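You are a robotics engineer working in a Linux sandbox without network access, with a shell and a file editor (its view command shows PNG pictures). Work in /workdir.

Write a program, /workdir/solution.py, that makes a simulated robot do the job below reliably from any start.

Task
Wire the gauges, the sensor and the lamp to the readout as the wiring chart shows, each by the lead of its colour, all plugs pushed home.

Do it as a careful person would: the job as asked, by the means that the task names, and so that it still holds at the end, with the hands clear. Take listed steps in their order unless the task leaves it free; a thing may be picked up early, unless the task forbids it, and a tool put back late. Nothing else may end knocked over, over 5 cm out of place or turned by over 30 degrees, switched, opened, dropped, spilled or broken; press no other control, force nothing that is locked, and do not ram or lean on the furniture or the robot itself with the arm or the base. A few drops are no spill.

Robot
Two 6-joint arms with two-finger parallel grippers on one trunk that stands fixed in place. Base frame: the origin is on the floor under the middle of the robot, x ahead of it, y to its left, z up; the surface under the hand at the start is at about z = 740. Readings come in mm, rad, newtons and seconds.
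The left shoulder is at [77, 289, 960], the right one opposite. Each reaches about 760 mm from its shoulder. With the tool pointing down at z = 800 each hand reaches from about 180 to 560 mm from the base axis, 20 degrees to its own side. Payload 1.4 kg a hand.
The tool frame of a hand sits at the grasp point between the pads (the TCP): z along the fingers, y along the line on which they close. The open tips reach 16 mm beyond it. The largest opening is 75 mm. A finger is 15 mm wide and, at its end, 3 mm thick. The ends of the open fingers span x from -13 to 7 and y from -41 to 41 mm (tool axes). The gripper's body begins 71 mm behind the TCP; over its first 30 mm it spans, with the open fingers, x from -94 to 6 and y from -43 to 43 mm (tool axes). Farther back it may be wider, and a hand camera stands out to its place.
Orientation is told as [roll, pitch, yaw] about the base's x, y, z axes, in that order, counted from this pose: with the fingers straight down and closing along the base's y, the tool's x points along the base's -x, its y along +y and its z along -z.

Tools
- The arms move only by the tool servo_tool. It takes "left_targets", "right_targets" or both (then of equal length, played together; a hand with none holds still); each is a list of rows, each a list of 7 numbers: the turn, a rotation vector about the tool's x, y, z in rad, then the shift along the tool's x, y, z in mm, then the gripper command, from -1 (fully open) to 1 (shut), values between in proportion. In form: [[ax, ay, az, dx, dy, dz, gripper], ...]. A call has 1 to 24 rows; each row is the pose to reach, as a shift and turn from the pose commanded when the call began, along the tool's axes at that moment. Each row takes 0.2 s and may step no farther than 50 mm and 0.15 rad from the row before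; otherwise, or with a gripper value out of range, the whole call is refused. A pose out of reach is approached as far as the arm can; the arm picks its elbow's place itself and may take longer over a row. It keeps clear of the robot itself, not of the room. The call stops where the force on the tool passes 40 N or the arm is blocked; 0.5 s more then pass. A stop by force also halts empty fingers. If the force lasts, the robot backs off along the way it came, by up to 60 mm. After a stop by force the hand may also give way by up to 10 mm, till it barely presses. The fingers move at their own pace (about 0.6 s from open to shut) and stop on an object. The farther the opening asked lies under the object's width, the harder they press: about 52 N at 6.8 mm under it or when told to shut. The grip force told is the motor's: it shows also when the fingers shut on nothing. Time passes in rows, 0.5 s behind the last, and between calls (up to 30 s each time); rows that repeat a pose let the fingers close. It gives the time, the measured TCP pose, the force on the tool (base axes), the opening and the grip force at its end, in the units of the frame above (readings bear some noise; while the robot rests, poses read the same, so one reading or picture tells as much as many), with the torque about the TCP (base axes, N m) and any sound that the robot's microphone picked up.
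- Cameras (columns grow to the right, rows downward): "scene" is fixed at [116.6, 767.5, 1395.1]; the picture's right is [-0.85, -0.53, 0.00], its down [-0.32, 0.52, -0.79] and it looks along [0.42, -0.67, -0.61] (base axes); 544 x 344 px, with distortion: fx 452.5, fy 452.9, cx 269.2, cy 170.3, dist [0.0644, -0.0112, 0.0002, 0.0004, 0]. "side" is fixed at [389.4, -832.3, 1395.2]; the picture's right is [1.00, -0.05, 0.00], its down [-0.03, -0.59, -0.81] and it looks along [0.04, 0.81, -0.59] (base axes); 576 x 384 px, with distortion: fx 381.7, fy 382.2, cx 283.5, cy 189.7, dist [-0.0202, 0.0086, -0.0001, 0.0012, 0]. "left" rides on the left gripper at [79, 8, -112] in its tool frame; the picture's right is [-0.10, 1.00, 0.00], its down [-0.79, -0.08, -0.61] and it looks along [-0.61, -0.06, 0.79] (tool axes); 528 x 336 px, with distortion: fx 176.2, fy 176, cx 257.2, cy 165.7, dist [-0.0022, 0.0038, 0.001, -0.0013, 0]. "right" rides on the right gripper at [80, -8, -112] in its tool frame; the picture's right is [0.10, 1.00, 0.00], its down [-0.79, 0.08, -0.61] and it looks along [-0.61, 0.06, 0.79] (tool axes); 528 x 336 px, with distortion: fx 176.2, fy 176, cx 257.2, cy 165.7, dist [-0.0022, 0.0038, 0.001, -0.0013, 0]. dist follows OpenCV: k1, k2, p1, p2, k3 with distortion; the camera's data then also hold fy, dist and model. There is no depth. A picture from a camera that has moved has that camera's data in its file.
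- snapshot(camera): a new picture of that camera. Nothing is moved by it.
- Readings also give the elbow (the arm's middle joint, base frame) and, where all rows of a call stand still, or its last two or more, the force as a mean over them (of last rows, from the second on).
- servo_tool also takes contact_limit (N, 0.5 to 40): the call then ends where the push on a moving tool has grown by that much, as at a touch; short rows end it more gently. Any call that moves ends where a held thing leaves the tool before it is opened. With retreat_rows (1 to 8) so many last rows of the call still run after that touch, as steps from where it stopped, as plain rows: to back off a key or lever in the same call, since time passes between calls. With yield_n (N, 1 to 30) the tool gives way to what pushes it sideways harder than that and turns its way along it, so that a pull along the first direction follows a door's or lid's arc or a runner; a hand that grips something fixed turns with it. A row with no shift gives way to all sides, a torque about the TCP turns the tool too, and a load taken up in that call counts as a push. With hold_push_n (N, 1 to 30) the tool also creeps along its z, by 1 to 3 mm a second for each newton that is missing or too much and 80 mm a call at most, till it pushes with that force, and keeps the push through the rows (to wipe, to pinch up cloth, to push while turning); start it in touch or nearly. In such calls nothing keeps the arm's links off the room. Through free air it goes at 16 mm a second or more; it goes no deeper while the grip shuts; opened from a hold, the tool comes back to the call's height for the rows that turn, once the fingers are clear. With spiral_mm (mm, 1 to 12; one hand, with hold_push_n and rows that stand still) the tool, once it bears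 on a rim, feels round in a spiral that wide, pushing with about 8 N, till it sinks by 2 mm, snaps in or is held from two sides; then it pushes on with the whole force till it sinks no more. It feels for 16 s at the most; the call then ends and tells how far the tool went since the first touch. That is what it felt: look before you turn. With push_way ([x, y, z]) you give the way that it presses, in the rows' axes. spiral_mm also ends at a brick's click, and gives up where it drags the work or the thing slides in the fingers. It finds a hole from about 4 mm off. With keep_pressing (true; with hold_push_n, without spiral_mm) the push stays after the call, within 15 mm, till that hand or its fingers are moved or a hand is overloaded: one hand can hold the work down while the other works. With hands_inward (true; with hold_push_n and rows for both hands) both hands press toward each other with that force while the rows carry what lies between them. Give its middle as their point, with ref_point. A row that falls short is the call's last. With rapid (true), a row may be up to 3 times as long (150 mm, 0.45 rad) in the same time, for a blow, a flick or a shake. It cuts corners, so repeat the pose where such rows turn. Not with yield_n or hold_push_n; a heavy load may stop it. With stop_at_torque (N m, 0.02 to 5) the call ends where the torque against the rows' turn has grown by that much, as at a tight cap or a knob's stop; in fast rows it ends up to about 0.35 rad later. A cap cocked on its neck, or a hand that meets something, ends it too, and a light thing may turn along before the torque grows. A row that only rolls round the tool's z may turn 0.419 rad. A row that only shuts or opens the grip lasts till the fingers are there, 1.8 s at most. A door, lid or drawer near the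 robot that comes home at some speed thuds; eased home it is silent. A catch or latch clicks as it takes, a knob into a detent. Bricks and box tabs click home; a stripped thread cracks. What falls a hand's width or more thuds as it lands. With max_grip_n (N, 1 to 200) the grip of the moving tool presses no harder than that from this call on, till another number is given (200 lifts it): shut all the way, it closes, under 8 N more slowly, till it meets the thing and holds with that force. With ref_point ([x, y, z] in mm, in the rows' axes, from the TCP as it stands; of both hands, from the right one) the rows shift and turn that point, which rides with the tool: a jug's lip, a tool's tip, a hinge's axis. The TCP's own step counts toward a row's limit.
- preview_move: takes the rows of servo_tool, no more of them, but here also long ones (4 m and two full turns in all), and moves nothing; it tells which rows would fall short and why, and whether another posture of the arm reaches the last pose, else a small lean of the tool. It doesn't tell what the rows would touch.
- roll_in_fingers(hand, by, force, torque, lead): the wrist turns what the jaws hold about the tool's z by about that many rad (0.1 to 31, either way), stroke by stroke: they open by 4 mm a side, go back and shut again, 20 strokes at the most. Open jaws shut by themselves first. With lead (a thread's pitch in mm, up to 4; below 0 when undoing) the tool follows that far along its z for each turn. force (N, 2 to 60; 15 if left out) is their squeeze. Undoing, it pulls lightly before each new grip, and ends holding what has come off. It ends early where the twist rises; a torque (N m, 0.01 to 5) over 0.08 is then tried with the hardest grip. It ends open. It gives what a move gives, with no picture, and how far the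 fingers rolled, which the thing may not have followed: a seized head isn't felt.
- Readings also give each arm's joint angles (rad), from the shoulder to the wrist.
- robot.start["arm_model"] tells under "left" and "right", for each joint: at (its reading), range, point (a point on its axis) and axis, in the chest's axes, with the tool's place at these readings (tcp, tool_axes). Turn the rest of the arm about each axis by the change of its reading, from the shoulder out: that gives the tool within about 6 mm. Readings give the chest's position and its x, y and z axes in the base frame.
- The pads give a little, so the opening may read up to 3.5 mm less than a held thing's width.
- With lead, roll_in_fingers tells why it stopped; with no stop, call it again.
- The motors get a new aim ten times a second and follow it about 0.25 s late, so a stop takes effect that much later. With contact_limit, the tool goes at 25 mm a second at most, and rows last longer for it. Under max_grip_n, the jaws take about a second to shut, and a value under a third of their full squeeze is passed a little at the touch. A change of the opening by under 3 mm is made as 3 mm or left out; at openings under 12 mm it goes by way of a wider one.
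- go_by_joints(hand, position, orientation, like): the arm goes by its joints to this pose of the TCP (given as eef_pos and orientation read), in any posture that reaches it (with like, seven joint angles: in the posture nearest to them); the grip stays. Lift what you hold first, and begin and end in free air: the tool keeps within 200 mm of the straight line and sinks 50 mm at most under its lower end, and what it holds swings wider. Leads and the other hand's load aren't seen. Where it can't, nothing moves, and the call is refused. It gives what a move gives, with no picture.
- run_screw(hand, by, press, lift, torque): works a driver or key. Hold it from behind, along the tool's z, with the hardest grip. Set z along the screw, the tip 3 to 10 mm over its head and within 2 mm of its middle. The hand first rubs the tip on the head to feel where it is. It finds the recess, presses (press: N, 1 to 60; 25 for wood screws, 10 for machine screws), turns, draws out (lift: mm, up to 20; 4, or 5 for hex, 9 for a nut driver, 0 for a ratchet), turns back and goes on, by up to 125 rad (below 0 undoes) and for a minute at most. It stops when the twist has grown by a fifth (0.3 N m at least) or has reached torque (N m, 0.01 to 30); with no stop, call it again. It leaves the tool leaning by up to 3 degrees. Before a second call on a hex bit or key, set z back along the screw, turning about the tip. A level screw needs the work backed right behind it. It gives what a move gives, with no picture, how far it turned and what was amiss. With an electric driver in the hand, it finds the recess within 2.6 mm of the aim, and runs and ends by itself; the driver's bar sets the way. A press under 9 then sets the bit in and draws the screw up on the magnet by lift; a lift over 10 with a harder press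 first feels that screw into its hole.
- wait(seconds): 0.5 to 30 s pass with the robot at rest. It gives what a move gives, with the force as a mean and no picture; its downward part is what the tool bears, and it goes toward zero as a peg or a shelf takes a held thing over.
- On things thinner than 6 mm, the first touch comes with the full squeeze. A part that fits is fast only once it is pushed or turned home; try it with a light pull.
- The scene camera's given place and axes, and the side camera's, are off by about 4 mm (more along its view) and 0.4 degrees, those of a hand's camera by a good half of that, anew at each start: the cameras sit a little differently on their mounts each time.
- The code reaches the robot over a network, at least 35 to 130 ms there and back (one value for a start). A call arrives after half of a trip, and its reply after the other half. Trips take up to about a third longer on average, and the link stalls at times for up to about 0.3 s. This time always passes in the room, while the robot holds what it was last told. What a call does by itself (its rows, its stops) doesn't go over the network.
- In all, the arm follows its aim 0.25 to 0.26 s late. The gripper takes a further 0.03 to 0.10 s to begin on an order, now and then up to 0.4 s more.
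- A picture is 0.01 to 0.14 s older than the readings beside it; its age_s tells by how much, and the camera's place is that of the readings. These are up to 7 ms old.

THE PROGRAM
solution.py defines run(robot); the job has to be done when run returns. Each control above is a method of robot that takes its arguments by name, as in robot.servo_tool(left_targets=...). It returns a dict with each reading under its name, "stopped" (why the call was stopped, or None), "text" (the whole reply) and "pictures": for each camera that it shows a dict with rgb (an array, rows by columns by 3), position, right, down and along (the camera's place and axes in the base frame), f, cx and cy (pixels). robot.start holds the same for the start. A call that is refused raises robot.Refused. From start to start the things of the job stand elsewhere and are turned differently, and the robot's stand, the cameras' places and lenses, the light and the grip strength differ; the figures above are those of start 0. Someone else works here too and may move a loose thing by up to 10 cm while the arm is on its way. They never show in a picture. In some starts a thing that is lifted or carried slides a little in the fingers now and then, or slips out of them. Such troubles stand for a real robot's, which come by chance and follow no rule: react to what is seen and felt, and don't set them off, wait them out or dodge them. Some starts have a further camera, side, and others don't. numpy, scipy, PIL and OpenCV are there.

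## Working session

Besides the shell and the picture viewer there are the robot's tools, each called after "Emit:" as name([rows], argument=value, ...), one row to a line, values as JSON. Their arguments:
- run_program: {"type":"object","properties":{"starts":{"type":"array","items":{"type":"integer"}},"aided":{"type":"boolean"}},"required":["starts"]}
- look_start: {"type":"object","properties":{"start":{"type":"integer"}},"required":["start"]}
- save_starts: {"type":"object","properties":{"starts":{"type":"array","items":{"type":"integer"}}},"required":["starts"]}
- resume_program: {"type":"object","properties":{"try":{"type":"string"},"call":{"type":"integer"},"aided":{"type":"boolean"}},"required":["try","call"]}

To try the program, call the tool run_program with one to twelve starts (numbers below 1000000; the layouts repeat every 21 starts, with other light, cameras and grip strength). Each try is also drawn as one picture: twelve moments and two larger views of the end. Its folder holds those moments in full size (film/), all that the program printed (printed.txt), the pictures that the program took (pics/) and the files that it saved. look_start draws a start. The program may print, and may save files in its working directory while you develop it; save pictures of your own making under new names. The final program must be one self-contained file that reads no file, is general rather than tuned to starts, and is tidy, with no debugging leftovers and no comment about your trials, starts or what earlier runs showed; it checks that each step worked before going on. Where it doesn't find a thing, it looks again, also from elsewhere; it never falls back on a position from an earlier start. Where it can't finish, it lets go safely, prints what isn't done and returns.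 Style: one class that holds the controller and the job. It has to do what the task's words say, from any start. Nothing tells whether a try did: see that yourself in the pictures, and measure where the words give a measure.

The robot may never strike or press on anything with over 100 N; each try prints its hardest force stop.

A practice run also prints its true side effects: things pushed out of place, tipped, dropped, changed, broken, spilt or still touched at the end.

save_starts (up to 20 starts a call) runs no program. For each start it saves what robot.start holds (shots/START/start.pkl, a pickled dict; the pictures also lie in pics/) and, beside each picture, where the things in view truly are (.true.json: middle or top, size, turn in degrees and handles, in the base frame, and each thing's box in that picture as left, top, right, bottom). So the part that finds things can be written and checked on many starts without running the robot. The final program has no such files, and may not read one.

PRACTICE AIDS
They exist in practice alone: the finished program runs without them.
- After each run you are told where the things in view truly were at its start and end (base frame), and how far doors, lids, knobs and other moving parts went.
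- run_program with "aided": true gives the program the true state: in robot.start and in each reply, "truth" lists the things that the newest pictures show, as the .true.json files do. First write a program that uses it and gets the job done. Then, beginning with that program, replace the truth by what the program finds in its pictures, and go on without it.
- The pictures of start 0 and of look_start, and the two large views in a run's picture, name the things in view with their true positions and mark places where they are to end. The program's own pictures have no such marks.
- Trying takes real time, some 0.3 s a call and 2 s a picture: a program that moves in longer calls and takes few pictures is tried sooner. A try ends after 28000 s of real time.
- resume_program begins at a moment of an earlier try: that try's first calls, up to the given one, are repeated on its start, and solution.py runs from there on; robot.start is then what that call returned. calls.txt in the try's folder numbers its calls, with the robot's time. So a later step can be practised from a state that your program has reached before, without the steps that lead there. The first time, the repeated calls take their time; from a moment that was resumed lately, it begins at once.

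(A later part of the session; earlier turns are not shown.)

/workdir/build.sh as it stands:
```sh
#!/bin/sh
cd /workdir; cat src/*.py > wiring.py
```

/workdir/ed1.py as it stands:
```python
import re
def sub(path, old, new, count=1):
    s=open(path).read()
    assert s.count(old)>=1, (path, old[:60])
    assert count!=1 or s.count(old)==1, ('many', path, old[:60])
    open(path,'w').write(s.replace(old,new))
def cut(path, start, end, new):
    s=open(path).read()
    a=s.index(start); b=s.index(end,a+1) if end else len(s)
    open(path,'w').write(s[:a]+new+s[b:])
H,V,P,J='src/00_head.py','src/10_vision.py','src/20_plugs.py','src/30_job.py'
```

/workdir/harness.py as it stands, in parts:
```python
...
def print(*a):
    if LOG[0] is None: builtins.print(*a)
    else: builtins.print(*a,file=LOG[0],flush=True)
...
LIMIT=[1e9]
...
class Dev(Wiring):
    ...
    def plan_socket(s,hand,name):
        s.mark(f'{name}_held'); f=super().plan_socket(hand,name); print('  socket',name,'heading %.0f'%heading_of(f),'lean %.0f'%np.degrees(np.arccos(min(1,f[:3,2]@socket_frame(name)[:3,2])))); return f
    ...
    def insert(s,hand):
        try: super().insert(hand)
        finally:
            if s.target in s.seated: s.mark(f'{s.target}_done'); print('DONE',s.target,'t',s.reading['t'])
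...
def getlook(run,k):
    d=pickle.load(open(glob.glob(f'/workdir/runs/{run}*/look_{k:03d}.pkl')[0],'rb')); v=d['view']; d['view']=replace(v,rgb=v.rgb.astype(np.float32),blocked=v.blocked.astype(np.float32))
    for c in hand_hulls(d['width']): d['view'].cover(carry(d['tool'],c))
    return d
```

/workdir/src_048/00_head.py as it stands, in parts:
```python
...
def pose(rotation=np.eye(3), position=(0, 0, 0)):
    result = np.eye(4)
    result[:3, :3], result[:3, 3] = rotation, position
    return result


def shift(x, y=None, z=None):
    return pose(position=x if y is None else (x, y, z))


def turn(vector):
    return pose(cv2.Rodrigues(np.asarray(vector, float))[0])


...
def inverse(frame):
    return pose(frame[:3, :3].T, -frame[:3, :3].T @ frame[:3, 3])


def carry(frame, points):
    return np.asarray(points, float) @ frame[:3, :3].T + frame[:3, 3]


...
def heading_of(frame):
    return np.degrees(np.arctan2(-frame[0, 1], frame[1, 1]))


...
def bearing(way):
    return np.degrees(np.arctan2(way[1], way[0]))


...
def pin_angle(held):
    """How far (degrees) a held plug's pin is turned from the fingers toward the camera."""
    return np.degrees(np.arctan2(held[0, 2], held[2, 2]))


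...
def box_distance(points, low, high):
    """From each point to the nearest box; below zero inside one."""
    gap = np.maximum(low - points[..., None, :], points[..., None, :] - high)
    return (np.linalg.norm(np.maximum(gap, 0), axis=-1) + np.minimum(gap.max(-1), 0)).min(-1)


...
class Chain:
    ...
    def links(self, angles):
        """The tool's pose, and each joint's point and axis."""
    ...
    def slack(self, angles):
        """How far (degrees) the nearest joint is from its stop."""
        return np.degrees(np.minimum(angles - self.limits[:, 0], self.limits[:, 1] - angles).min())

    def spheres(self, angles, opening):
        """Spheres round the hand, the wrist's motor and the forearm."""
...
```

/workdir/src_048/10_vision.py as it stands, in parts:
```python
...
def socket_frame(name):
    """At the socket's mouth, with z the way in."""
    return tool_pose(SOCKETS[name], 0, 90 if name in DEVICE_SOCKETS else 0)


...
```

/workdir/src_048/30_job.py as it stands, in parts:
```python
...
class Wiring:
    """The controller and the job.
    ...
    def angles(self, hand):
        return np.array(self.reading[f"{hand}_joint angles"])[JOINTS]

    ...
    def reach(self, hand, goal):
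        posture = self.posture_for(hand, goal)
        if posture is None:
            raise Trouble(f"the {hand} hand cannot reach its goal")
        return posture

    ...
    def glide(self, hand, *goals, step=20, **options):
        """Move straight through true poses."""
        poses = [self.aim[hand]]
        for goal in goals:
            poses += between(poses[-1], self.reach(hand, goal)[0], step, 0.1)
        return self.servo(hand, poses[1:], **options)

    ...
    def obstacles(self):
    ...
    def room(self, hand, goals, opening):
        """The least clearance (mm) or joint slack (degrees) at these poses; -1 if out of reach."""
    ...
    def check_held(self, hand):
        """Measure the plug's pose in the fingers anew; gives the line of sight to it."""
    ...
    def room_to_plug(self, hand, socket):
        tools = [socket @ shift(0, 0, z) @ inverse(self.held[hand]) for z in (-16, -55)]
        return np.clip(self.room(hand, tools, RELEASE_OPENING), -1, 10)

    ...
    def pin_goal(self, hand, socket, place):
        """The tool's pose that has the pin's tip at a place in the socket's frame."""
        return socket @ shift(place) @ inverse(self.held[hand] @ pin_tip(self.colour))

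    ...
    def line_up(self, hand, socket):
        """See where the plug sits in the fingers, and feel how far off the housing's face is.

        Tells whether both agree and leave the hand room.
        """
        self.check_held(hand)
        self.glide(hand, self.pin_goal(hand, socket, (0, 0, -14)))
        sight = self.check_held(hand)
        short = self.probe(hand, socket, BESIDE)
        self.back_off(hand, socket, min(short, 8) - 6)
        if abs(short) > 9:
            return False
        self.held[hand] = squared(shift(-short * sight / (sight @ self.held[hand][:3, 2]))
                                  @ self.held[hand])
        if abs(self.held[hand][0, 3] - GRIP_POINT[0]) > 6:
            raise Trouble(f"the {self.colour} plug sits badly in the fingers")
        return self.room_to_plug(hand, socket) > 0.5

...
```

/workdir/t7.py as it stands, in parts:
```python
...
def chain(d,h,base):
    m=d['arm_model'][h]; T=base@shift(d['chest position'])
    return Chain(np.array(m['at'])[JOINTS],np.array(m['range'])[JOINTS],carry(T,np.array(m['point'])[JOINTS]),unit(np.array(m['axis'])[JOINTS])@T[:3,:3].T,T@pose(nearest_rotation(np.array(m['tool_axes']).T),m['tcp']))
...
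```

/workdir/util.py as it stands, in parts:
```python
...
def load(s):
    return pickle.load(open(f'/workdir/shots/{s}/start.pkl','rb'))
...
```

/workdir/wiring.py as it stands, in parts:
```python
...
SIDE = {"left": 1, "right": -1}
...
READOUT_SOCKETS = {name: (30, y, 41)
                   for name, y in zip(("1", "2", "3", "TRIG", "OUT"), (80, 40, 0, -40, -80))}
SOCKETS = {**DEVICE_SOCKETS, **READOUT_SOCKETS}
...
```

```bash
cd /workdir && cat > t90.py <<'E'
from harness import *
import sys
run,mark,k=sys.argv[1],sys.argv[2],int(sys.argv[3])
d=pickle.load(open(glob.glob(f'runs/{run}/state_{mark}.pkl')[0],'rb'))
w=Wiring.__new__(Wiring); w.__dict__.update(d)
L=getlook(run,k); hand=L['hand']; w.reading=L['reading']; w.held[hand]=L['held']
q=w.angles(hand); print('q',np.degrees(q),'slack',w.chain[hand].slack(q))
tool=shift(0,0,-28)@L['tool']
read,q=w.reach(hand,tool); print('q',np.degrees(q),'slack',w.chain[hand].slack(q))
S=w.chain[hand].spheres(q,16); S[:,:3]=carry(tool@inverse(read),S[:,:3])
low,high=w.obstacles()
for i,s in enumerate(S):
    D=[box_distance(s[None,:3],low[j:j+1],high[j:j+1])[0]-s[3] for j in range(len(low))]
    if min(D)<25 or i>=37: print(i,s.round(),'base',carry(inverse(w.to_bench),s[:3]).round(),'nearest',int(np.argmin(D)),'of',len(low),round(min(D),1),'table',round(s[2]-s[3]))
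print(w.chain[hand].links(q)[1])
E
python3 t90.py 048_start166 2_held 35; grep -h "forearm\|blocked" runs/0*/log.txt runs/04*/printed.txt | sed 's/STOP [0-9]* //; s/row [0-9]*//' | sort | uniq -c; grep -l forearm runs/*/log.txt runs/*/calls.txt; ls runs/048_start166/film
```

```text
q [34.  59.6 66.1 65.4 44.1 80. ] slack 22.625530371921077
q [34.1 62.8 66.8 61.3 44.  79.9] slack 26.680986954244187
0 [22. 45. 64.  4.] base [328. -72. 804.] nearest 0 of 19 19.5 table 61
1 [35. 32. 64.  4.] base [341. -85. 804.] nearest 0 of 19 19.4 table 60
2 [25. 48. 60.  4.] base [331. -69. 800.] nearest 0 of 19 15.3 table 56
3 [38. 35. 60.  4.] base [344. -82. 800.] nearest 0 of 19 15.2 table 56
4 [27. 52. 71.  6.] base [333. -65. 811.] nearest 0 of 19 24.2 table 65
5 [42. 36. 71.  6.] base [348. -81. 811.] nearest 14 of 19 22.8 table 65
6 [34. 59. 63.  6.] base [340. -58. 803.] nearest 0 of 19 15.8 table 57
7 [49. 44. 63.  6.] base [355. -73. 803.] nearest 0 of 19 15.7 table 57
10 [46. 74. 67.  9.] base [352. -43. 807.] nearest 0 of 19 17.2 table 58
11 [65. 56. 67.  9.] base [371. -61. 807.] nearest 0 of 19 20.1 table 58
14 [64. 98. 70. 13.] base [370. -19. 810.] nearest 0 of 19 18.0 table 57
17 [105.  93.  61.  10.] base [411. -24. 801.] nearest 13 of 19 24.2 table 51
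26 [134. 102.  71.  16.] base [440. -15. 811.] nearest 2 of 19 15.8 table 55
37 [187. 115. 152.  32.] base [493.  -2. 892.] nearest 7 of 19 11.8 table 120
38 [217. 118. 150.  11.] base [523.   1. 890.] nearest 7 of 19 27.0 table 139
39 [215. 112. 164.  11.] base [521.  -5. 904.] nearest 7 of 19 41.5 table 153
40 [206.  99. 170.  11.] base [512. -18. 910.] nearest 7 of 19 47.1 table 159
41 [197.  88. 163.  11.] base [503. -29. 903.] nearest 7 of 19 41.1 table 152
42 [192.  85. 149.  11.] base [498. -32. 889.] nearest 7 of 19 27.8 table 138
43 [194.  91. 134.  11.] base [500. -26. 874.] nearest 7 of 19 13.5 table 123
44 [203. 104. 128.  11.] base [509. -13. 868.] nearest 7 of 19 5.6 table 117
45 [212. 115. 135.  11.] base [518.  -2. 875.] nearest 7 of 19 12.0 table 124
46 [159. 135. 194.  38.] base [465.  18. 934.] nearest 6 of 19 23.2 table 156
47 [146. 143. 233.  42.] base [452.  26. 973.] nearest 6 of 19 32.7 table 191
48 [109. 171. 252.  42.] base [415.  54. 992.] nearest 6 of 19 67.5 table 210
49 [ 71. 199. 271.  42.] base [ 377.   82. 1011.] nearest 6 of 19 109.3 table 229
50 [ 34. 227. 290.  42.] base [ 340.  110. 1030.] nearest 6 of 19 151.3 table 248
51 [ -3. 255. 309.  42.] base [ 303.  138. 1049.] nearest 18 of 19 182.1 table 267
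52 [-41. 283. 328.  42.] base [ 265.  166. 1068.] nearest 18 of 19 177.3 table 286
[[-246.1  416.8  179.1]
 [-229.5  405.6  220. ]
 [ -34.9  274.2  340.6]
 [ 153.2  147.1  230.7]
 [ 173.9  133.3  150.5]
 [ 123.7  136.5  134. ]]
      1    stopped in  (left hand): the arm was blocked (forearm on something outside); the commanded pose is now the measured one
      1    stopped in  (left hand): the arm was blocked (hand on something outside); the commanded pose is now the measured one
      4    stopped in  (left hand): the arm was blocked; the commanded pose is now the measured one
     14    stopped in  (right hand): the arm was blocked (forearm on something outside); the commanded pose is now the measured one
      8    stopped in  (right hand): the arm was blocked (hand on something outside); the commanded pose is now the measured one
     19    stopped in  (right hand): the arm was blocked; the commanded pose is now the measured one
runs/031_start1/log.txt
runs/031_start9/log.txt
runs/048_start166/log.txt
00_0s.png
01_41s.png
02_77s.png
03_113s.png
04_158s.png
05_219s.png
06_304s.png
07_419s.png
08_584s.png
09_684s.png
10_799s.png
11_910s.png
```

```bash
cd /workdir && cat > t91.py <<'E'
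from harness import *
import sys
for f in sorted(glob.glob(f'runs/{sys.argv[1]}*/')):
  out=[]
  for name in READOUT_SOCKETS:
    d=pickle.load(open(f+f'state_{name}_held.pkl','rb'))
    w=Wiring.__new__(Wiring); w.__dict__.update(d); hand='left' if name in '23' else 'right'
    try: fr=w.plan_socket(hand,name)
    except Trouble: out.append(name+':none'); continue
    out.append('%s:h%.0f r%.1f'%(name,heading_of(fr),w.room_to_plug(hand,fr)))
    if len(sys.argv)>2 and name==sys.argv[2]:
      for lean in (0,3,-3):
        H=SIDE[hand]*np.arange(-195,111,5)
        R=[w.room_to_plug(hand,shift(SOCKETS[name]) @ turn([0, 0, np.radians(h)]) @ pose(socket_frame(name)[:3, :3]) @ turn([0, np.radians(lean), 0])) for h in H]
        print(lean,[(int(h),round(float(r))) for h,r in zip(H,R) if r>0], bearing(w.tether-SOCKETS[name]))
  print(f[5:],*out)
E
python3 t91.py 048_start166 2; python3 t91.py 048
```

```text
0 [(-180, 6), (-175, 6), (-170, 7), (-165, 5), (-160, 3), (-155, 1), (-150, 0), (35, 1), (40, 6), (45, 10), (50, 10), (55, 10), (60, 10), (65, 10), (70, 4)] 61.1225987777172
3 [(-155, 1), (45, 1), (50, 9), (55, 10), (60, 10), (65, 10), (70, 4)] 61.1225987777172
-3 [(-180, 8), (-175, 9), (-170, 7), (-165, 5), (-160, 3), (-155, 2), (-150, 1), (-145, 1), (35, 6), (40, 10), (45, 10), (50, 10), (55, 10), (60, 10), (65, 10), (70, 3)] 61.1225987777172
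048_start166/ 1:h140 r10.0 2:h45 r10.0 3:h60 r10.0 TRIG:h-95 r10.0 OUT:h-100 r10.0
048_start149/ 1:h150 r10.0 2:h65 r10.0 3:h65 r9.2 TRIG:none OUT:h-100 r10.0
048_start151/ 1:h155 r10.0 2:h70 r10.0 3:h60 r10.0 TRIG:h-90 r10.0 OUT:h-95 r10.0
048_start153/ 1:h155 r10.0 2:h80 r10.0 3:h60 r10.0 TRIG:h-85 r10.0 OUT:h-90 r10.0
048_start154/ 1:h155 r10.0 2:h75 r10.0 3:h60 r10.0 TRIG:h-85 r10.0 OUT:h-90 r10.0
048_start157/ 1:h155 r10.0 2:h70 r10.0 3:h65 r10.0 TRIG:h-95 r7.6 OUT:h-100 r10.0
048_start159/ 1:h170 r10.0 2:h90 r10.0 3:h85 r4.9 TRIG:h-75 r7.3 OUT:h-80 r9.7
048_start160/ 1:h150 r10.0 2:h75 r10.0 3:h60 r10.0 TRIG:h-90 r10.0 OUT:h-95 r10.0
048_start163/ 1:h155 r10.0 2:h80 r10.0 3:h60 r8.2 TRIG:h-80 r10.0 OUT:h-90 r10.0
048_start164/ 1:h170 r10.0 2:h95 r10.0 3:h85 r6.3 TRIG:h-70 r10.0 OUT:h-80 r10.0
048_start165/ 1:h175 r10.0 2:h90 r10.0 3:h85 r8.6 TRIG:h-70 r10.0 OUT:h-75 r10.0
048_start166/ 1:h140 r10.0 2:h45 r10.0 3:h60 r10.0 TRIG:h-95 r10.0 OUT:h-100 r10.0
048_start167/ 1:h165 r10.0 2:h85 r10.0 3:h60 r10.0 TRIG:h-75 r10.0 OUT:h-80 r10.0
```

```bash
cd /workdir && for s in 149 157 163 166 167; do echo "== $s"; grep -n -B14 -A1 "SWEEP" runs/048_start$s/log.txt | grep -E "press|SWEEP|SOUND|STOP|socket" | cut -c1-130; done
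```

```text
== 149
210-  press 6 [ 0.5  0.1 -0.4] F [-2. -3. -8.] False true [ 2. -0.  1.] 6
211-  press 6 [ 4.   0.2 -0.5] F [-1.  1. -8.] False true [ 5. -1.  2.] 6
212-  press 6 [-3.6  0.   3.2] F [-3. -1. -8.] False true [-2. -1.  5.] 6
213-  press 10 [-3.6  0.5  3.7] F [ -2.   0. -10.] False true [-2. -1.  6.] 5
214-  press 14 [-3.2 -0.1  5.2] F [ -1.   0. -14.] False true [-2. -1.  7.] 5
215-   SOUND 354 heard: snap
216-  press 18 [-3.1  0.3  7.8] F [ -1.   0. -17.] True true [-2.  0. 10.] 5
217-  press 20 [-1.9 -0.7  7.7] F [ -2.  -1. -22.] False true [-2.  0. 10.] 6
218-  press 6 [-3.1  0.   8. ] F [-3.  0. -8.] False true [-2.  0. 10.] 6
219-  press -2 [-4.3  1.1  7.1] F [-2.  1.  1.] False true [-2.  0. 10.] 5
220-  press -6 [-5.7  1.4  6.8] F [2. 0. 5.] False true [-2. -1.  9.] 5
221-  press -10 [-4.8  1.   5.8] F [-1.  1.  6.] False true [-2.  0.  8.] 5
222-   SOUND 360 heard: pop
223-  press -14 [ 15.6   3.7 -23.2] F [-1.  0.  0.] False true [ 13.   2. -21.] 14
224:  SWEEP (array([  0, -50]),)
372-  press 6 [-0.9  7.8  5.6] F [-3. -1. -8.] False true [-3.  8.  1.] 1
374-  press 6 [ 0.2 -0.3  3.5] F [-1.  0. -8.] False true [-1.  0.  4.] 2
375-  press 10 [ 0.1 -0.2  4.7] F [ -1.  -1. -10.] False true [-0. -0.  6.] 1
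376-  press 14 [ 0.6 -0.1  5.6] F [ -1.   0. -14.] False true [-0. -0.  7.] 1
377-  press 18 [ 0.9 -0.4  6.7] F [ -1.   0. -18.] False true [-0. -0.  8.] 1
378-  press 22 [ 2.2 -0.9  6.8] F [ -2.  -1. -23.] False true [-0. -0.  9.] 1
379-   SOUND 618 heard: snap
380-  press 26 [ 2.8 -1.7  6.9] F [ -3.  -1. -30.] True true [-0. -0.  9.] 1
381-  press 20 [ 2.3 -0.9  6.9] F [ -5.  -1. -22.] False true [-0. -0.  9.] 1
382-  press 6 [ 0.9 -0.4  6.9] F [-3. -1. -8.] False true [-0. -0.  8.] 1
383-  press -2 [0.1 0.1 5. ] F [-0. -1.  0.] False true [-0. -0.  6.] 1
384-   SOUND 622 heard: pop
385-  press -6 [ 7.3  0.2 -7.4] F [0. 1. 1.] False true [ 6. -1. -6.] 4
386:  SWEEP (array([  0, -50]),)
391-  press 6 [1.7 7.2 0.8] F [-2. -0. -9.] False true [2. 7. 2.] 1
393-  press 6 [ 1.1 -0.2 -0.2] F [-3.  0. -8.] False true [ 2. -1.  2.] 2
394-  press 6 [ 3.7 -0.3 -0.6] F [-3.  0. -9.] False true [ 5. -1.  1.] 1
395-  press 6 [-1.7  0.4  2. ] F [-1. -2. -9.] False true [-0.  0.  3.] 2
396-  press 10 [-1.3  0.2  2.3] F [ -1.  -0. -11.] False true [-0.  0.  4.] 1
397-  press 14 [-1.3  0.3  2.8] F [ -1.   1. -15.] False true [-0.  0.  5.] 1
398-  press 18 [-1.   0.3  3. ] F [  1.  -0. -18.] False true [-0.  0.  5.] 1
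399-  press 22 [-0.7  0.4  4.1] F [ -0.   0. -22.] False true [-0.  0.  6.] 1
400-  press 26 [ 0.7 -0.7  5. ] F [ -1.  -1. -27.] False true [-0.  0.  7.] 0
401-   STOP 664 stopped in row 3 (right hand): the force on the tool passed its limit at 40 N (the readings are from after the sto
402-  press 30 [-0.3 -0.1  2.1] F [-2.  1. -6.] False true [-1.  1.  2.] 3
403-  press 6 [-0.9 -0.1  4.5] F [ -2.   0. -12.] False true [1. 0. 4.] 1
404-  press -6 [ 0.7 -0.5 -0. ] F [ 1.  0. -1.] False true [ 4. -1.  0.] 1
405:  SWEEP (array([36, -6]),)
== 157
231-  press 6 [ 1.5  1.  -0.1] F [ -4.  -0. -11.] False true [3. 1. 2.] 8
232-  press 6 [ 3.3  0.3 -0.2] F [-3. -0. -8.] False true [4. 0. 2.] 8
233-  press 6 [-4.6  0.4  2.3] F [-3. -1. -8.] False true [-3.  0.  4.] 7
234-  press 10 [-4.   0.2  3.9] F [ -3.  -1. -13.] False true [-3.  0.  6.] 7
235-  press 14 [-4.2  0.5  4.5] F [ -2.  -1. -16.] False true [-3.  0.  7.] 6
236-  press 18 [-3.4  0.7  5.9] F [ -0.  -1. -18.] False true [-3.  0.  8.] 6
237-   SOUND 413 heard: snap
238-  press 22 [-3.4  0.4  7.6] F [ -1.  -2. -22.] True true [-3.  0.  9.] 7
239-  press 20 [-3.7  0.2  7.9] F [ -1.  -1. -20.] False true [-3.  0. 10.] 7
240-  press 6 [-4.1  0.3  7.8] F [-4. -1. -9.] False true [-3.  0. 10.] 7
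241-  press -2 [-4.9  0.2  6. ] F [-1. -1.  1.] False true [-3.  0.  8.] 7
242-  press -6 [-6.2  0.5  5.6] F [ 0. -2.  2.] False true [-3.  0.  8.] 6
243-   SOUND 418 heard: pop
244-  press -10 [  9.2   4.8 -14.1] F [0. 0. 0.] False true [  9.   4. -12.] 12
245:  SWEEP (array([  0, -50]),)
== 163
183-  press 6 [-1.1  0.4  7.3] F [ 1. -1. -5.] False true [0. 0. 9.] 1
184-  press 10 [0.1 0.7 9.1] F [ -1.   1. -11.] False true [ 0.  0. 10.] 1
185-  press 14 [-0.1  1.  10.2] F [  0.  -0. -12.] False true [ 0.  0. 12.] 1
186-  press 18 [ 1.3  1.3 11.3] F [ -1.   1. -18.] False true [ 0.  0. 12.] 1
187-  press 22 [ 1.2  1.5 11.8] F [ -1.   1. -22.] False true [ 0.  0. 13.] 1
188-  press 26 [ 1.   3.4 13.1] F [ -0.   2. -26.] False true [ 0.  0. 13.] 1
189-   SOUND 335 heard: snap
190-  press 30 [ 0.8  4.2 16.7] F [  2.   2. -28.] True true [ 0.  0. 15.] 1
191-  press 20 [ 3.8  2.4 11.6] F [ -2.   1. -23.] False true [ 0.  0. 13.] 1
192-  press 6 [ 0.2  0.9 11.6] F [-1.  1. -8.] False true [ 0.  0. 12.] 1
193-  press -2 [0.3 0.5 9.5] F [-0.  1.  2.] False true [ 0.  0. 11.] 1
194-   SOUND 339 heard: pop
195-  press -6 [ 5.9 -2.7 -3.6] F [ 0.  2. -0.] False true [ 5. -3. -2.] 2
196:  SWEEP (array([ 0, 50]),)
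== 166
121-  press 6 [0.4 8.1 2.4] F [-2. -2. -8.] False true [-1.  8.  1.] 0
123-  press 6 [-0.6  0.   7.1] F [ 1. -0. -5.] False true [ 0. -0.  8.] 0
124-  press 10 [-0.2 -0.6  9.1] F [ -1.  -1. -11.] False true [ 0. -0. 11.] 0
125-  press 14 [ 1.1 -0.3 10.4] F [ -0.   1. -15.] False true [ 0. -0. 12.] 1
126-  press 18 [ 1.2 -0.5 11.6] F [ -1.   0. -18.] False true [ 0. -0. 13.] 1
127-   STOP 216 stopped in row 4 (left hand): the arm was blocked (forearm on something outside); the commanded pose is now the me
128-  press 22 [ 1.4  0.5 11.1] F [-2.  0. -4.] False true [-1.  0. 13.] 3
129-  press 6 [ 1.3  0.3 11.7] F [ 0.  1. -8.] False true [ 0. -0. 12.] 1
130-   STOP 218 stopped in row 5 (left hand): the arm was blocked; the commanded pose is now the measured one
131-  press -6 [0.3 0.9 4. ] F [1. 1. 2.] False true [-1.  0.  6.] 2
132-  press -5.0 [ 5.9 -2.4 -8.4] F [ 1.  2. -1.] False true [ 5. -2. -7.] 3
133:  SWEEP (array([ 0, 50]),)
217-  press 6 [-2.   7.5  3.9] F [-3. -2. -9.] False true [-3.  7.  2.] 0
219-  press 6 [0.5 0.3 4.2] F [-3. -1. -9.] False true [ 0. -0.  5.] 0
220-  press 10 [1.  0.6 6. ] F [ -5.  -2. -12.] False true [ 0. -0.  8.] 0
221-  press 14 [1.5 0.6 5.9] F [ -5.  -1. -17.] False true [ 0. -0.  8.] 0
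222-  press 18 [2.3 0.8 5.9] F [ -7.  -0. -23.] False true [ 0. -0.  8.] 0
223-   SOUND 373 heard: snap
224-  press 22 [2.5 1.2 5.7] F [ -4.  -2. -22.] True true [ 0. -0.  8.] 0
225-  press 20 [2.4 1.1 6.1] F [ -6.  -2. -23.] False true [ 0. -0.  8.] 0
226-  press 6 [0.9 0.3 6.4] F [ -6.  -1. -10.] False true [ 0. -0.  8.] 0
227-  press -2 [ 1.  -0.5  4.7] F [-6. -0. -4.] False true [ 0. -0.  6.] 0
228-  press -6 [ 0.8 -0.4  3.4] F [-3. -1.  1.] False true [ 0. -0.  5.] 0
229-   SOUND 378 heard: pop
230-  press -10 [ 13.7   3.5 -15.7] F [1. 1. 0.] False true [ 12.   3. -14.] 6
231:  SWEEP (array([  0, -50]),)
== 167
284-  press 6 [-1.9  7.1  6.5] F [-2. -2. -9.] False true [-4.  7.  2.] 1
286-  press 6 [-0.5  0.4  1.5] F [-0. -0. -6.] False true [0. 0. 3.] 1
287-  press 10 [-0.4  0.4  3.9] F [ 2.  0. -8.] False true [0. 0. 6.] 1
288-  press 14 [ 0.8 -0.5  5.1] F [  1.   1. -14.] False true [0. 0. 7.] 0
289-  press 18 [ 1.3 -0.9  6.4] F [  1.  -0. -16.] False true [0. 0. 8.] 0
290-  press 22 [ 2.3 -2.9  7.3] F [ -1.   0. -22.] False true [0. 0. 8.] 0
291-  press 26 [ 1.4 -3.4  7.8] F [  1.  -0. -25.] False true [0. 0. 8.] 1
292-  press 30 [ 1.6 -5.  10.8] F [  1.  -0. -28.] False true [0. 0. 8.] 0
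293-  press 6 [ 1.8 -0.6  6.2] F [-2. -0. -9.] False true [-1. -0.  8.] 1
294:  SWEEP (array([  0, -50]),)
```

```bash
cd /workdir && ls shots | wc -l; ls shots/0 shots/0/pics | head -30; python3 - <<'E'
import cv2,numpy as np,glob
ims=[]
for n in (0,4,12,19):
    f=sorted(glob.glob(f'shots/{n}/pics/*_left.png'))[0]; a=cv2.imread(f)
    g=sorted(glob.glob(f'shots/{n}/pics/*_scene.png'))[0]; b=cv2.imread(g)[:336,:528]
    ims.append(np.hstack([a,b]))
cv2.imwrite('v/a.png',np.vstack(ims))
E
```

```text
62
shots/0:
pics
start.pkl

shots/0/pics:
000_left.json
000_left.png
000_left.true.json
000_right.json
000_right.png
000_right.true.json
000_scene.json
000_scene.png
000_scene.true.json
000_side.json
000_side.png
000_side.true.json
```

View /workdir/v/a.png

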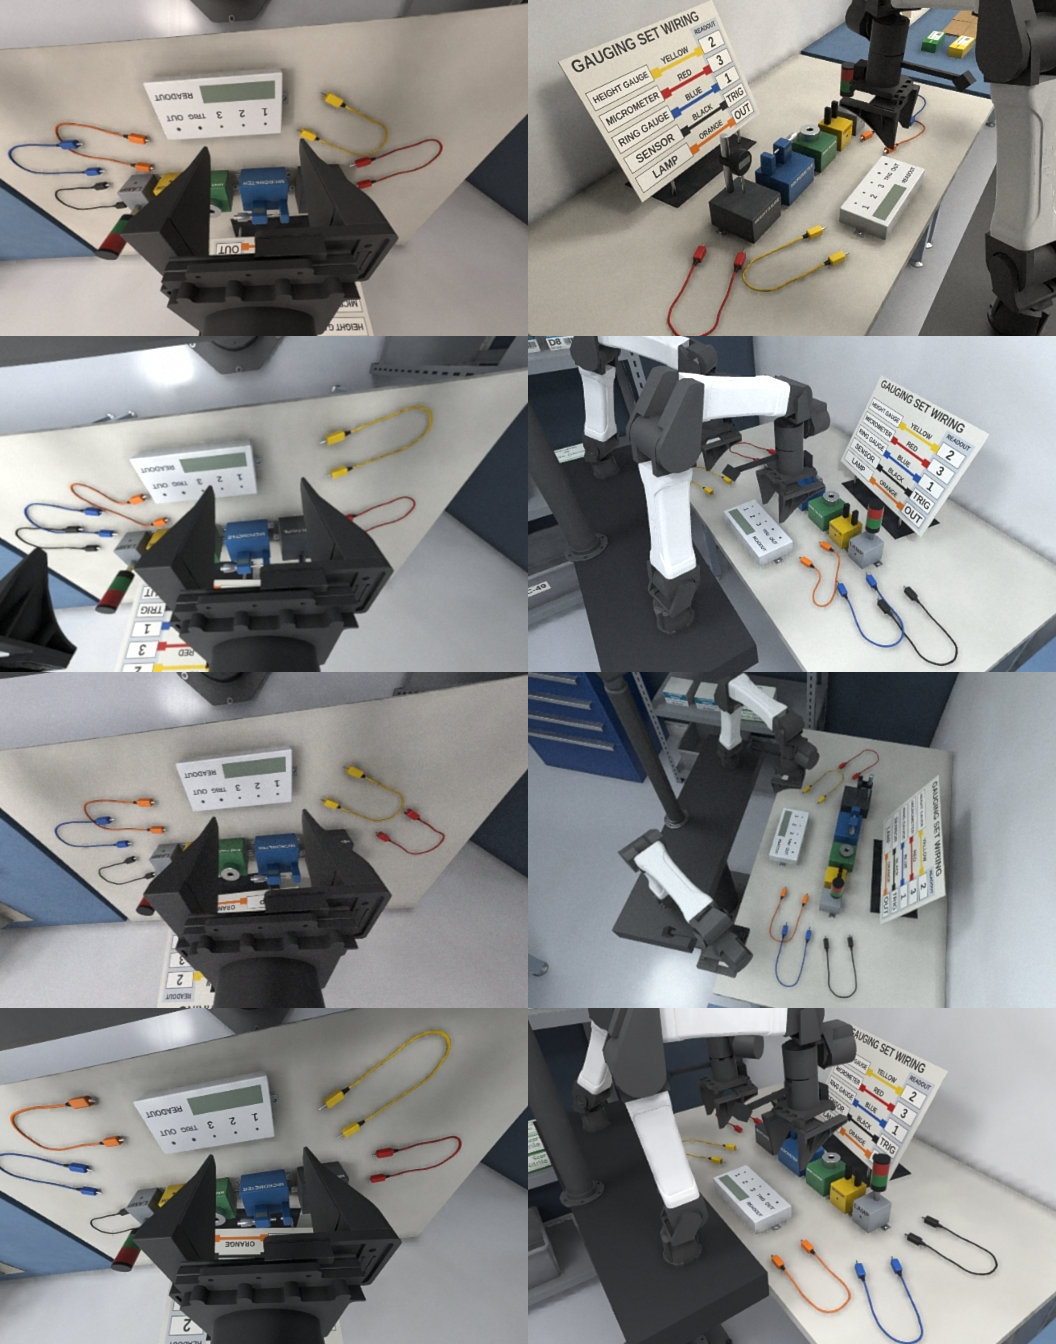

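```bash
cd /workdir && cat > t92.py <<'E'
import sys,glob,re,numpy as np
R=[]
for r in sys.argv[1:]:
  for f in sorted(glob.glob(f'runs/{r}*/log.txt')):
    ch=[]; name=None
    for l in open(f):
        l=l.strip()
        if l.startswith('socket'): name=l.split()[1]; ch=[]
        m=re.match(r'check (\d+) clear ([\d.]+) w ([\d.]+) \[(.*?)\] a(-?\d+) T-e \[(.*?)\] tilt (\d+)/(\d+)',l)
        if m: ch.append((int(m[1]),float(m[2]),int(m[5]),int(m[7]),int(m[8])))
        m=re.match(r'lined (\w+) \[(.*?)\] a(-?\d+) T-e \[(.*?)\] tilt (\d+)/(\d+)',l)
        if m and len(ch)>=2:
            a,b=ch[-2:]; R.append((f[5:17],name,a,b,int(m[5]),int(m[6]))); ch=[]
D=np.array([abs(r[2][2]-r[3][2]) for r in R]); print(len(R),np.bincount(D))
E=np.array([abs(r[3][3]-r[3][4]) for r in R]); print(np.bincount(E))
for r,d,e in zip(R,D,E):
    if d>4 or e>4 or abs(r[4]-r[5])>4: print(r,d,e)
E
python3 t92.py 047 048 039 040 038; sed -n '/^def find_held/,/^def /p' src/20_plugs.py
```

```text
503 [314 151  26   3   1   1   0   1   2   0   0   0   0   0   1   1   1   0
   1]
[155 256  50  18   4   1   4   2   2   0   1   2   0   1   0   0   0   0
   1   1   0   0   0   0   1   0   0   0   0   0   0   0   0   0   0   0
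   0   0   0   1   1   0   0   0   0   0   0   0   0   0   0   0   0   1
   1]
('047_start133', 'micrometer', (8, 3.4, -60, 90, 80), (9, 3.7, -78, 80, 72), 62, 89) 18 8
('047_start133', 'OUT', (103, 12.7, -74, 1, 10), (104, 12.5, -72, 9, 2), 7, 0) 2 7
('047_start133', 'OUT', (113, 7.8, -59, 7, 20), (114, 8.6, -74, 26, 15), 41, 0) 15 11
('047_start133', 'OUT', (130, 7.3, -44, 46, 4), (131, 7.8, -41, 43, 4), 39, 0) 3 39
('047_start133', 'OUT', (134, 7.9, -42, 40, 0), (135, 7.4, -42, 40, 0), 40, 0) 0 40
('047_start133', 'OUT', (151, 8.9, -54, 46, 8), (152, 9.2, -53, 54, 0), 53, 0) 1 54
('047_start133', 'OUT', (155, 7.4, -53, 54, 0), (156, 8.7, -55, 54, 1), 55, 0) 2 53
('047_start138', 'height', (35, 9.7, -53, 94, 86), (36, 10.8, -54, 91, 89), 85, 90) 1 2
('047_start138', 'ring', (96, 6.7, -50, 91, 90), (97, 6.7, -58, 90, 82), 82, 89) 8 8
('047_start145', 'OUT', (109, 6.8, -42, 35, 0), (110, 10.7, -58, 35, 17), 18, 1) 16 18
('047_start145', 'OUT', (122, 8.4, -58, 3, 19), (123, 7.8, -61, 22, 3), 25, 0) 3 19
('047_start145', 'OUT', (126, 8.5, -61, 25, 0), (127, 8.5, -60, 25, 1), 24, 1) 1 24
('047_start145', 'OUT', (136, 9.4, -40, 12, 1), (137, 8.6, -39, 11, 1), 10, 0) 1 10
('048_start149', 'sensor', (42, 5.8, -50, 93, 90), (43, 3.9, -58, 93, 82), 84, 89) 8 11
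('048_start149', 'TRIG', (59, 3.8, -41, 12, 5), (60, 4.6, -40, 7, 1), 6, 0) 1 6
('048_start149', 'TRIG', (61, 4.9, -40, 6, 1), (62, 5.5, -39, 5, 0), 5, 1) 1 5
('048_start154', 'lamp', (82, 11.1, -60, 92, 88), (83, 11.2, -60, 93, 86), 92, 88) 0 7
('048_start157', 'TRIG', (67, 3.5, -40, 9, 2), (68, 3.5, -40, 7, 1), 7, 0) 0 6
('048_start157', 'TRIG', (69, 4.2, -40, 7, 0), (70, 4.6, -39, 7, 1), 7, 1) 1 6
('048_start160', 'micrometer', (8, 4.8, -45, 86, 86), (9, 5.3, -59, 90, 77), 75, 89) 14 13
('048_start163', 'sensor', (69, 5.7, -48, 89, 87), (70, 4.5, -46, 92, 89), 94, 89) 2 3
('048_start167', 'ring', (100, 7.5, -55, 94, 85), (101, 8.5, -55, 89, 90), 85, 90) 0 1
('039_start79/', '2', (56, 14.0, -53, 1, 8), (57, 13.4, -46, 7, 7), 1, 0) 7 0
('039_start80/', 'sensor', (50, 5.6, -56, 91, 84), (51, 6.0, -57, 85, 89), 84, 90) 1 4
('039_start83/', '1', (126, 7.6, -45, 1, 7), (127, 7.0, -47, 6, 2), 8, 0) 2 4
('038_start50/', 'sensor', (40, 7.7, -49, 89, 88), (41, 5.5, -54, 91, 85), 85, 90) 5 6
def find_held(view, colour, held):
    """A held plug's pose, from a view in the tool frame, and how clearly the plug shows.

    The view tells the plug's angle and its place across the line of sight; poses close to `held`
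    are favoured.  The upper side, seen at a slant, is glossy and may have lost its colour.
    """
    up = np.cross(unit((held[:3, 3] - view.eye) * (1, 0, 1)), (0, 1, 0))
    steps = np.linspace(-2.5, 2.5, 61)
    moves = np.outer(2.5 * steps, up)[:, None]

    def contrast(points, ways, plain=0.0):
        inside, outside = (sample(view.rgb, view.project(points + k * ways + moves),
                                  method=cv2.INTER_CUBIC) for k in (-0.8, 0.8))
        return np.sqrt(np.maximum(richness(inside - outside, colour),
                                  plain * np.linalg.norm(inside - outside, axis=-1))).mean(1)

    best = (-np.inf, held, 0)
    for step in steps:
        plug = held @ turn([0, np.radians(8 * step), 0])
        if plug[:3, 2] @ up < 0:
            continue
        (front, _), (crease, _), rear, foot = held_edges(plug, up)
        clear = contrast(*rear) + (contrast(*foot) if colour != "black" else 0)
        side_shows = ramp(view.project(front[4])[1] - view.project(crease[4])[1], 1, 2.5)
        runs_on = contrast(front[[2, 6]] + [(0, -8, 0), (0, 8, 0)], up, 0.6)      # as a cable would
        change = steps ** 2 + step ** 2
        scores = (clear + 0.7 * contrast(crease - 0.6 * up, up, 0.6)
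                  + side_shows * (contrast(front, up, 0.6) - 0.3 * runs_on - 1.5)
                  - 0.15 * change + 1.2 * np.exp(-change / 0.4))
        k = scores.argmax()
        if scores[k] > best[0]:
            best = (scores[k], shift(moves[k, 0]) @ plug, clear[k])
    return best[1:]


def find_cable(view, colour, spot):
```

```bash
cd /workdir && python3 - <<'E'
from ed1 import *
sub(J,'''        Tells whether both agree and leave the hand room.
        """
        self.check_held(hand)
        self.glide(hand, self.pin_goal(hand, socket, (0, 0, -14)))
        sight = self.check_held(hand)
        short''','''        Tells whether both agree and leave the hand room.  Where two looks differ, a third decides.
        """
        self.check_held(hand)
        seen = [self.held[hand]]
        for place in ((0, 0, -14), (0, 6, -24)):
            self.held[hand] = seen[0]
            self.glide(hand, self.pin_goal(hand, socket, place))
            sight = self.check_held(hand)
            seen.append(self.held[hand])
            if abs(pin_angle(seen[-1]) - pin_angle(seen[0])) < 4.5:
                break
        else:
            self.held[hand] = sorted(seen, key=pin_angle)[1]
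        short''')
E
sh build.sh; cat stub_st.py
```

```text
import sys; sys.path.insert(0,'/workdir')
from harness import *
def run(robot):
    job=Dev(robot,STATE); LIMIT[0]=job.reading['t']+600
    with suppress(Enough):
        job.wire_lead(HAND,*WIRING[HAND][LEAD])
```

```bash
cd /workdir && cat > solution.py <<'E'
import sys; sys.path.insert(0,'/workdir')
from harness import *
def run(robot):
    job=Dev(robot,('048_start160','micrometer_held')); LIMIT[0]=job.reading['t']+300
    job.hoist=lambda *a: None
    with suppress(Enough): job.insert('left')
E
```

```text
(no output)
```

Emit:
resume_program(try="048_start160", call=27, aided=true)

```text
start 160: the program crashed; ended at 41 s after 0 calls; force stops 0; side effects: wire red lead b is still touched; picture: runs/049_start160/film.png
truly, at the start (base frame, mm): yellow lead middle [393.0, 276.0, 744.0]; yellow plug middle [429.0, 165.0, 748.0], turned 86.0 degrees; yellow plug middle [350.0, 176.0, 748.0], turned 115.0 degrees; red lead middle [467.0, 376.0, 743.0]; red plug middle [528.0, 280.0, 748.0], turned 91.0 degrees; red plug middle [450.0, 264.0, 748.0], turned 119.0 degrees; blue lead middle [454.0, -475.0, 743.0]; blue plug middle [482.0, -365.0, 748.0], turned 104.0 degrees; blue plug middle [402.0, -374.0, 748.0], turned 102.0 degrees; black lead middle [550.0, -526.0, 743.0]; black plug middle [609.0, -432.0, 748.0], turned 77.0 degrees; black plug middle [531.0, -417.0, 748.0], turned 71.0 degrees; orange lead middle [469.0, -332.0, 743.0]; orange plug middle [470.0, -221.0, 748.0], turned 113.0 degrees; orange plug middle [395.0, -249.0, 748.0], turned 113.0 degrees
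truly, at the end (base frame, mm): yellow lead middle [398.0, 276.0, 744.0]; yellow plug middle [429.0, 166.0, 748.0], turned 54.0 degrees; yellow plug middle [350.0, 176.0, 748.0], turned 102.0 degrees; red lead middle [482.0, 244.0, 929.0]; red plug middle [508.0, 262.0, 765.0], turned 127.0 degrees; red plug middle [592.0, 263.0, 1044.0], turned -176.0 degrees; blue lead middle [454.0, -475.0, 743.0]; blue plug middle [482.0, -365.0, 748.0], turned 104.0 degrees; blue plug middle [402.0, -374.0, 748.0], turned 102.0 degrees; black lead middle [550.0, -526.0, 743.0]; black plug middle [609.0, -432.0, 748.0], turned 77.0 degrees; black plug middle [531.0, -417.0, 748.0], turned 71.0 degrees; orange lead middle [469.0, -332.0, 743.0]; orange plug middle [470.0, -221.0, 748.0], turned 113.0 degrees; orange plug middle [395.0, -249.0, 748.0], turned 113.0 degrees
Traceback (most recent call last):
  File "solution.py", line 6, in run
    with suppress(Enough): job.insert('left')
                           ~~~~~~~~~~^^^^^^^^
  File "/workdir/harness.py", line 122, in insert
    try: super().insert(hand)
         ~~~~~~~~~~~~~~^^^^^^
  File "/workdir/wiring.py", line 1842, in insert
    socket = self.plan_socket(hand, self.target)
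  File "/workdir/harness.py", line 97, in plan_socket
    s.mark(f'{name}_held'); f=super().plan_socket(hand,name); print('  socket',name,'heading %.0f'%heading_of(f),'lean %.0f'%np.degrees(np.arccos(min(1,f[:3,2]@socket_frame(name)[:3,2])))); return f
    ~~~~~~^^^^^^^^^^^^^^^^
  File "/workdir/harness.py", line 59, in mark
    pickle.dump(d,open(f'state_{name}.pkl','wb'))
    ~~~~~~~~~~~^^^^^^^^^^^^^^^^^^^^^^^^^^^^^^^^^^
AttributeError: Can't get local object 'run.<locals>.<lambda>'
```

```bash
cd /workdir && sed -i 's/job.hoist=lambda/Dev.hoist=lambda/' solution.py
```

```text
(no output)
```

Emit:
resume_program(try="048_start160", call=27, aided=true)

```text
start 160: the program crashed; ended at 56 s after 13 calls; force stops 0; side effects: wire red lead b is still touched; wire red lead is still touched; picture: runs/050_start160/film.png
truly, at the start (base frame, mm): yellow lead middle [393.0, 276.0, 744.0]; yellow plug middle [429.0, 165.0, 748.0], turned 86.0 degrees; yellow plug middle [350.0, 176.0, 748.0], turned 115.0 degrees; red lead middle [467.0, 376.0, 743.0]; red plug middle [528.0, 280.0, 748.0], turned 91.0 degrees; red plug middle [450.0, 264.0, 748.0], turned 119.0 degrees; blue lead middle [454.0, -475.0, 743.0]; blue plug middle [482.0, -365.0, 748.0], turned 104.0 degrees; blue plug middle [402.0, -374.0, 748.0], turned 102.0 degrees; black lead middle [550.0, -526.0, 743.0]; black plug middle [609.0, -432.0, 748.0], turned 77.0 degrees; black plug middle [531.0, -417.0, 748.0], turned 71.0 degrees; orange lead middle [469.0, -332.0, 743.0]; orange plug middle [470.0, -221.0, 748.0], turned 113.0 degrees; orange plug middle [395.0, -249.0, 748.0], turned 113.0 degrees
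truly, at the end (base frame, mm): yellow lead middle [398.0, 276.0, 744.0]; yellow plug middle [429.0, 166.0, 748.0], turned 54.0 degrees; yellow plug middle [350.0, 176.0, 748.0], turned 102.0 degrees; red lead middle [421.0, 63.0, 769.0]; red plug middle [497.0, 173.0, 748.0], turned 106.0 degrees; red plug middle [534.0, 12.0, 768.0], turned -123.0 degrees; blue lead middle [454.0, -475.0, 743.0]; blue plug middle [482.0, -365.0, 748.0], turned 104.0 degrees; blue plug middle [402.0, -374.0, 748.0], turned 102.0 degrees; black lead middle [550.0, -526.0, 743.0]; black plug middle [609.0, -432.0, 748.0], turned 77.0 degrees; black plug middle [531.0, -417.0, 748.0], turned 71.0 degrees; orange lead middle [469.0, -332.0, 743.0]; orange plug middle [470.0, -221.0, 748.0], turned 113.0 degrees; orange plug middle [395.0, -249.0, 748.0], turned 113.0 degrees; wiring chart middle [834.0, -147.0, 903.0], turned -103.0 degrees
Traceback (most recent call last):
  File "solution.py", line 6, in run
    with suppress(Enough): job.insert('left')
                           ~~~~~~~~~~^^^^^^^^
  File "/workdir/harness.py", line 122, in insert
    try: super().insert(hand)
         ~~~~~~~~~~~~~~^^^^^^
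  File "/workdir/wiring.py", line 1846, in insert
    if self.seat(hand, socket, sweeps if self.target in READOUT_SOCKETS else ()):
       ~~~~~~~~~^^^^^^^^^^^^^^^^^^^^^^^^^^^^^^^^^^^^^^^^^^^^^^^^^^^^^^^^^^^^^^^^
  File "/workdir/harness.py", line 126, in seat
    s.heard.discard('snap'); r=super().seat(hand,socket,*a); s.heard.discard('snap'); return r
                               ~~~~~~~~~~~~^^^^^^^^^^^^^^^^
  File "/workdir/wiring.py", line 1812, in seat
    if not self.line_up(hand, socket):
           ~~~~~~~~~~~~^^^^^^^^^^^^^^
  File "/workdir/harness.py", line 116, in line_up
    r=super().line_up(hand,socket,*a); print('  lined',r,hd(s.held[hand]),s.versus(hand)); return r
  File "/workdir/wiring.py", line 1773, in line_up
    raise Trouble(f"the {self.colour} plug sits badly in the fingers")
wiring.Trouble: the red plug sits badly in the fingers
```

```bash
cd /workdir && cut -c1-150 runs/050*/log.txt
```

```text
MARK micrometer_held call 27 t 40.5 look 7
  socket micrometer heading -0 lean 0
  look 8 left call 30 backing 244 corr [-2.8  0.9 -0.8] [ 0.2  0.3 -0.1] T-e [-1.1  0.1  4.5] tilt 86/90
  check 8 clear 5.3 w 15.1 [-7.6 16.2] a-45 T-e [1.1 0.1 3.9] tilt 86/85
  look 9 left call 33 backing 195 corr [0.3 0.6 0. ] [0.1 0.1 0.1] T-e [0.9 0.5 4.2] tilt 91/90
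  check 9 clear 6.8 w 15.1 [-7.9 16. ] a-45 T-e [1.3 0.5 4.1] tilt 91/90
  press 6 [ 2.8  9.7 -2.7] F [ -2.   0. -11.] False true [3. 8. 0.] 90
```

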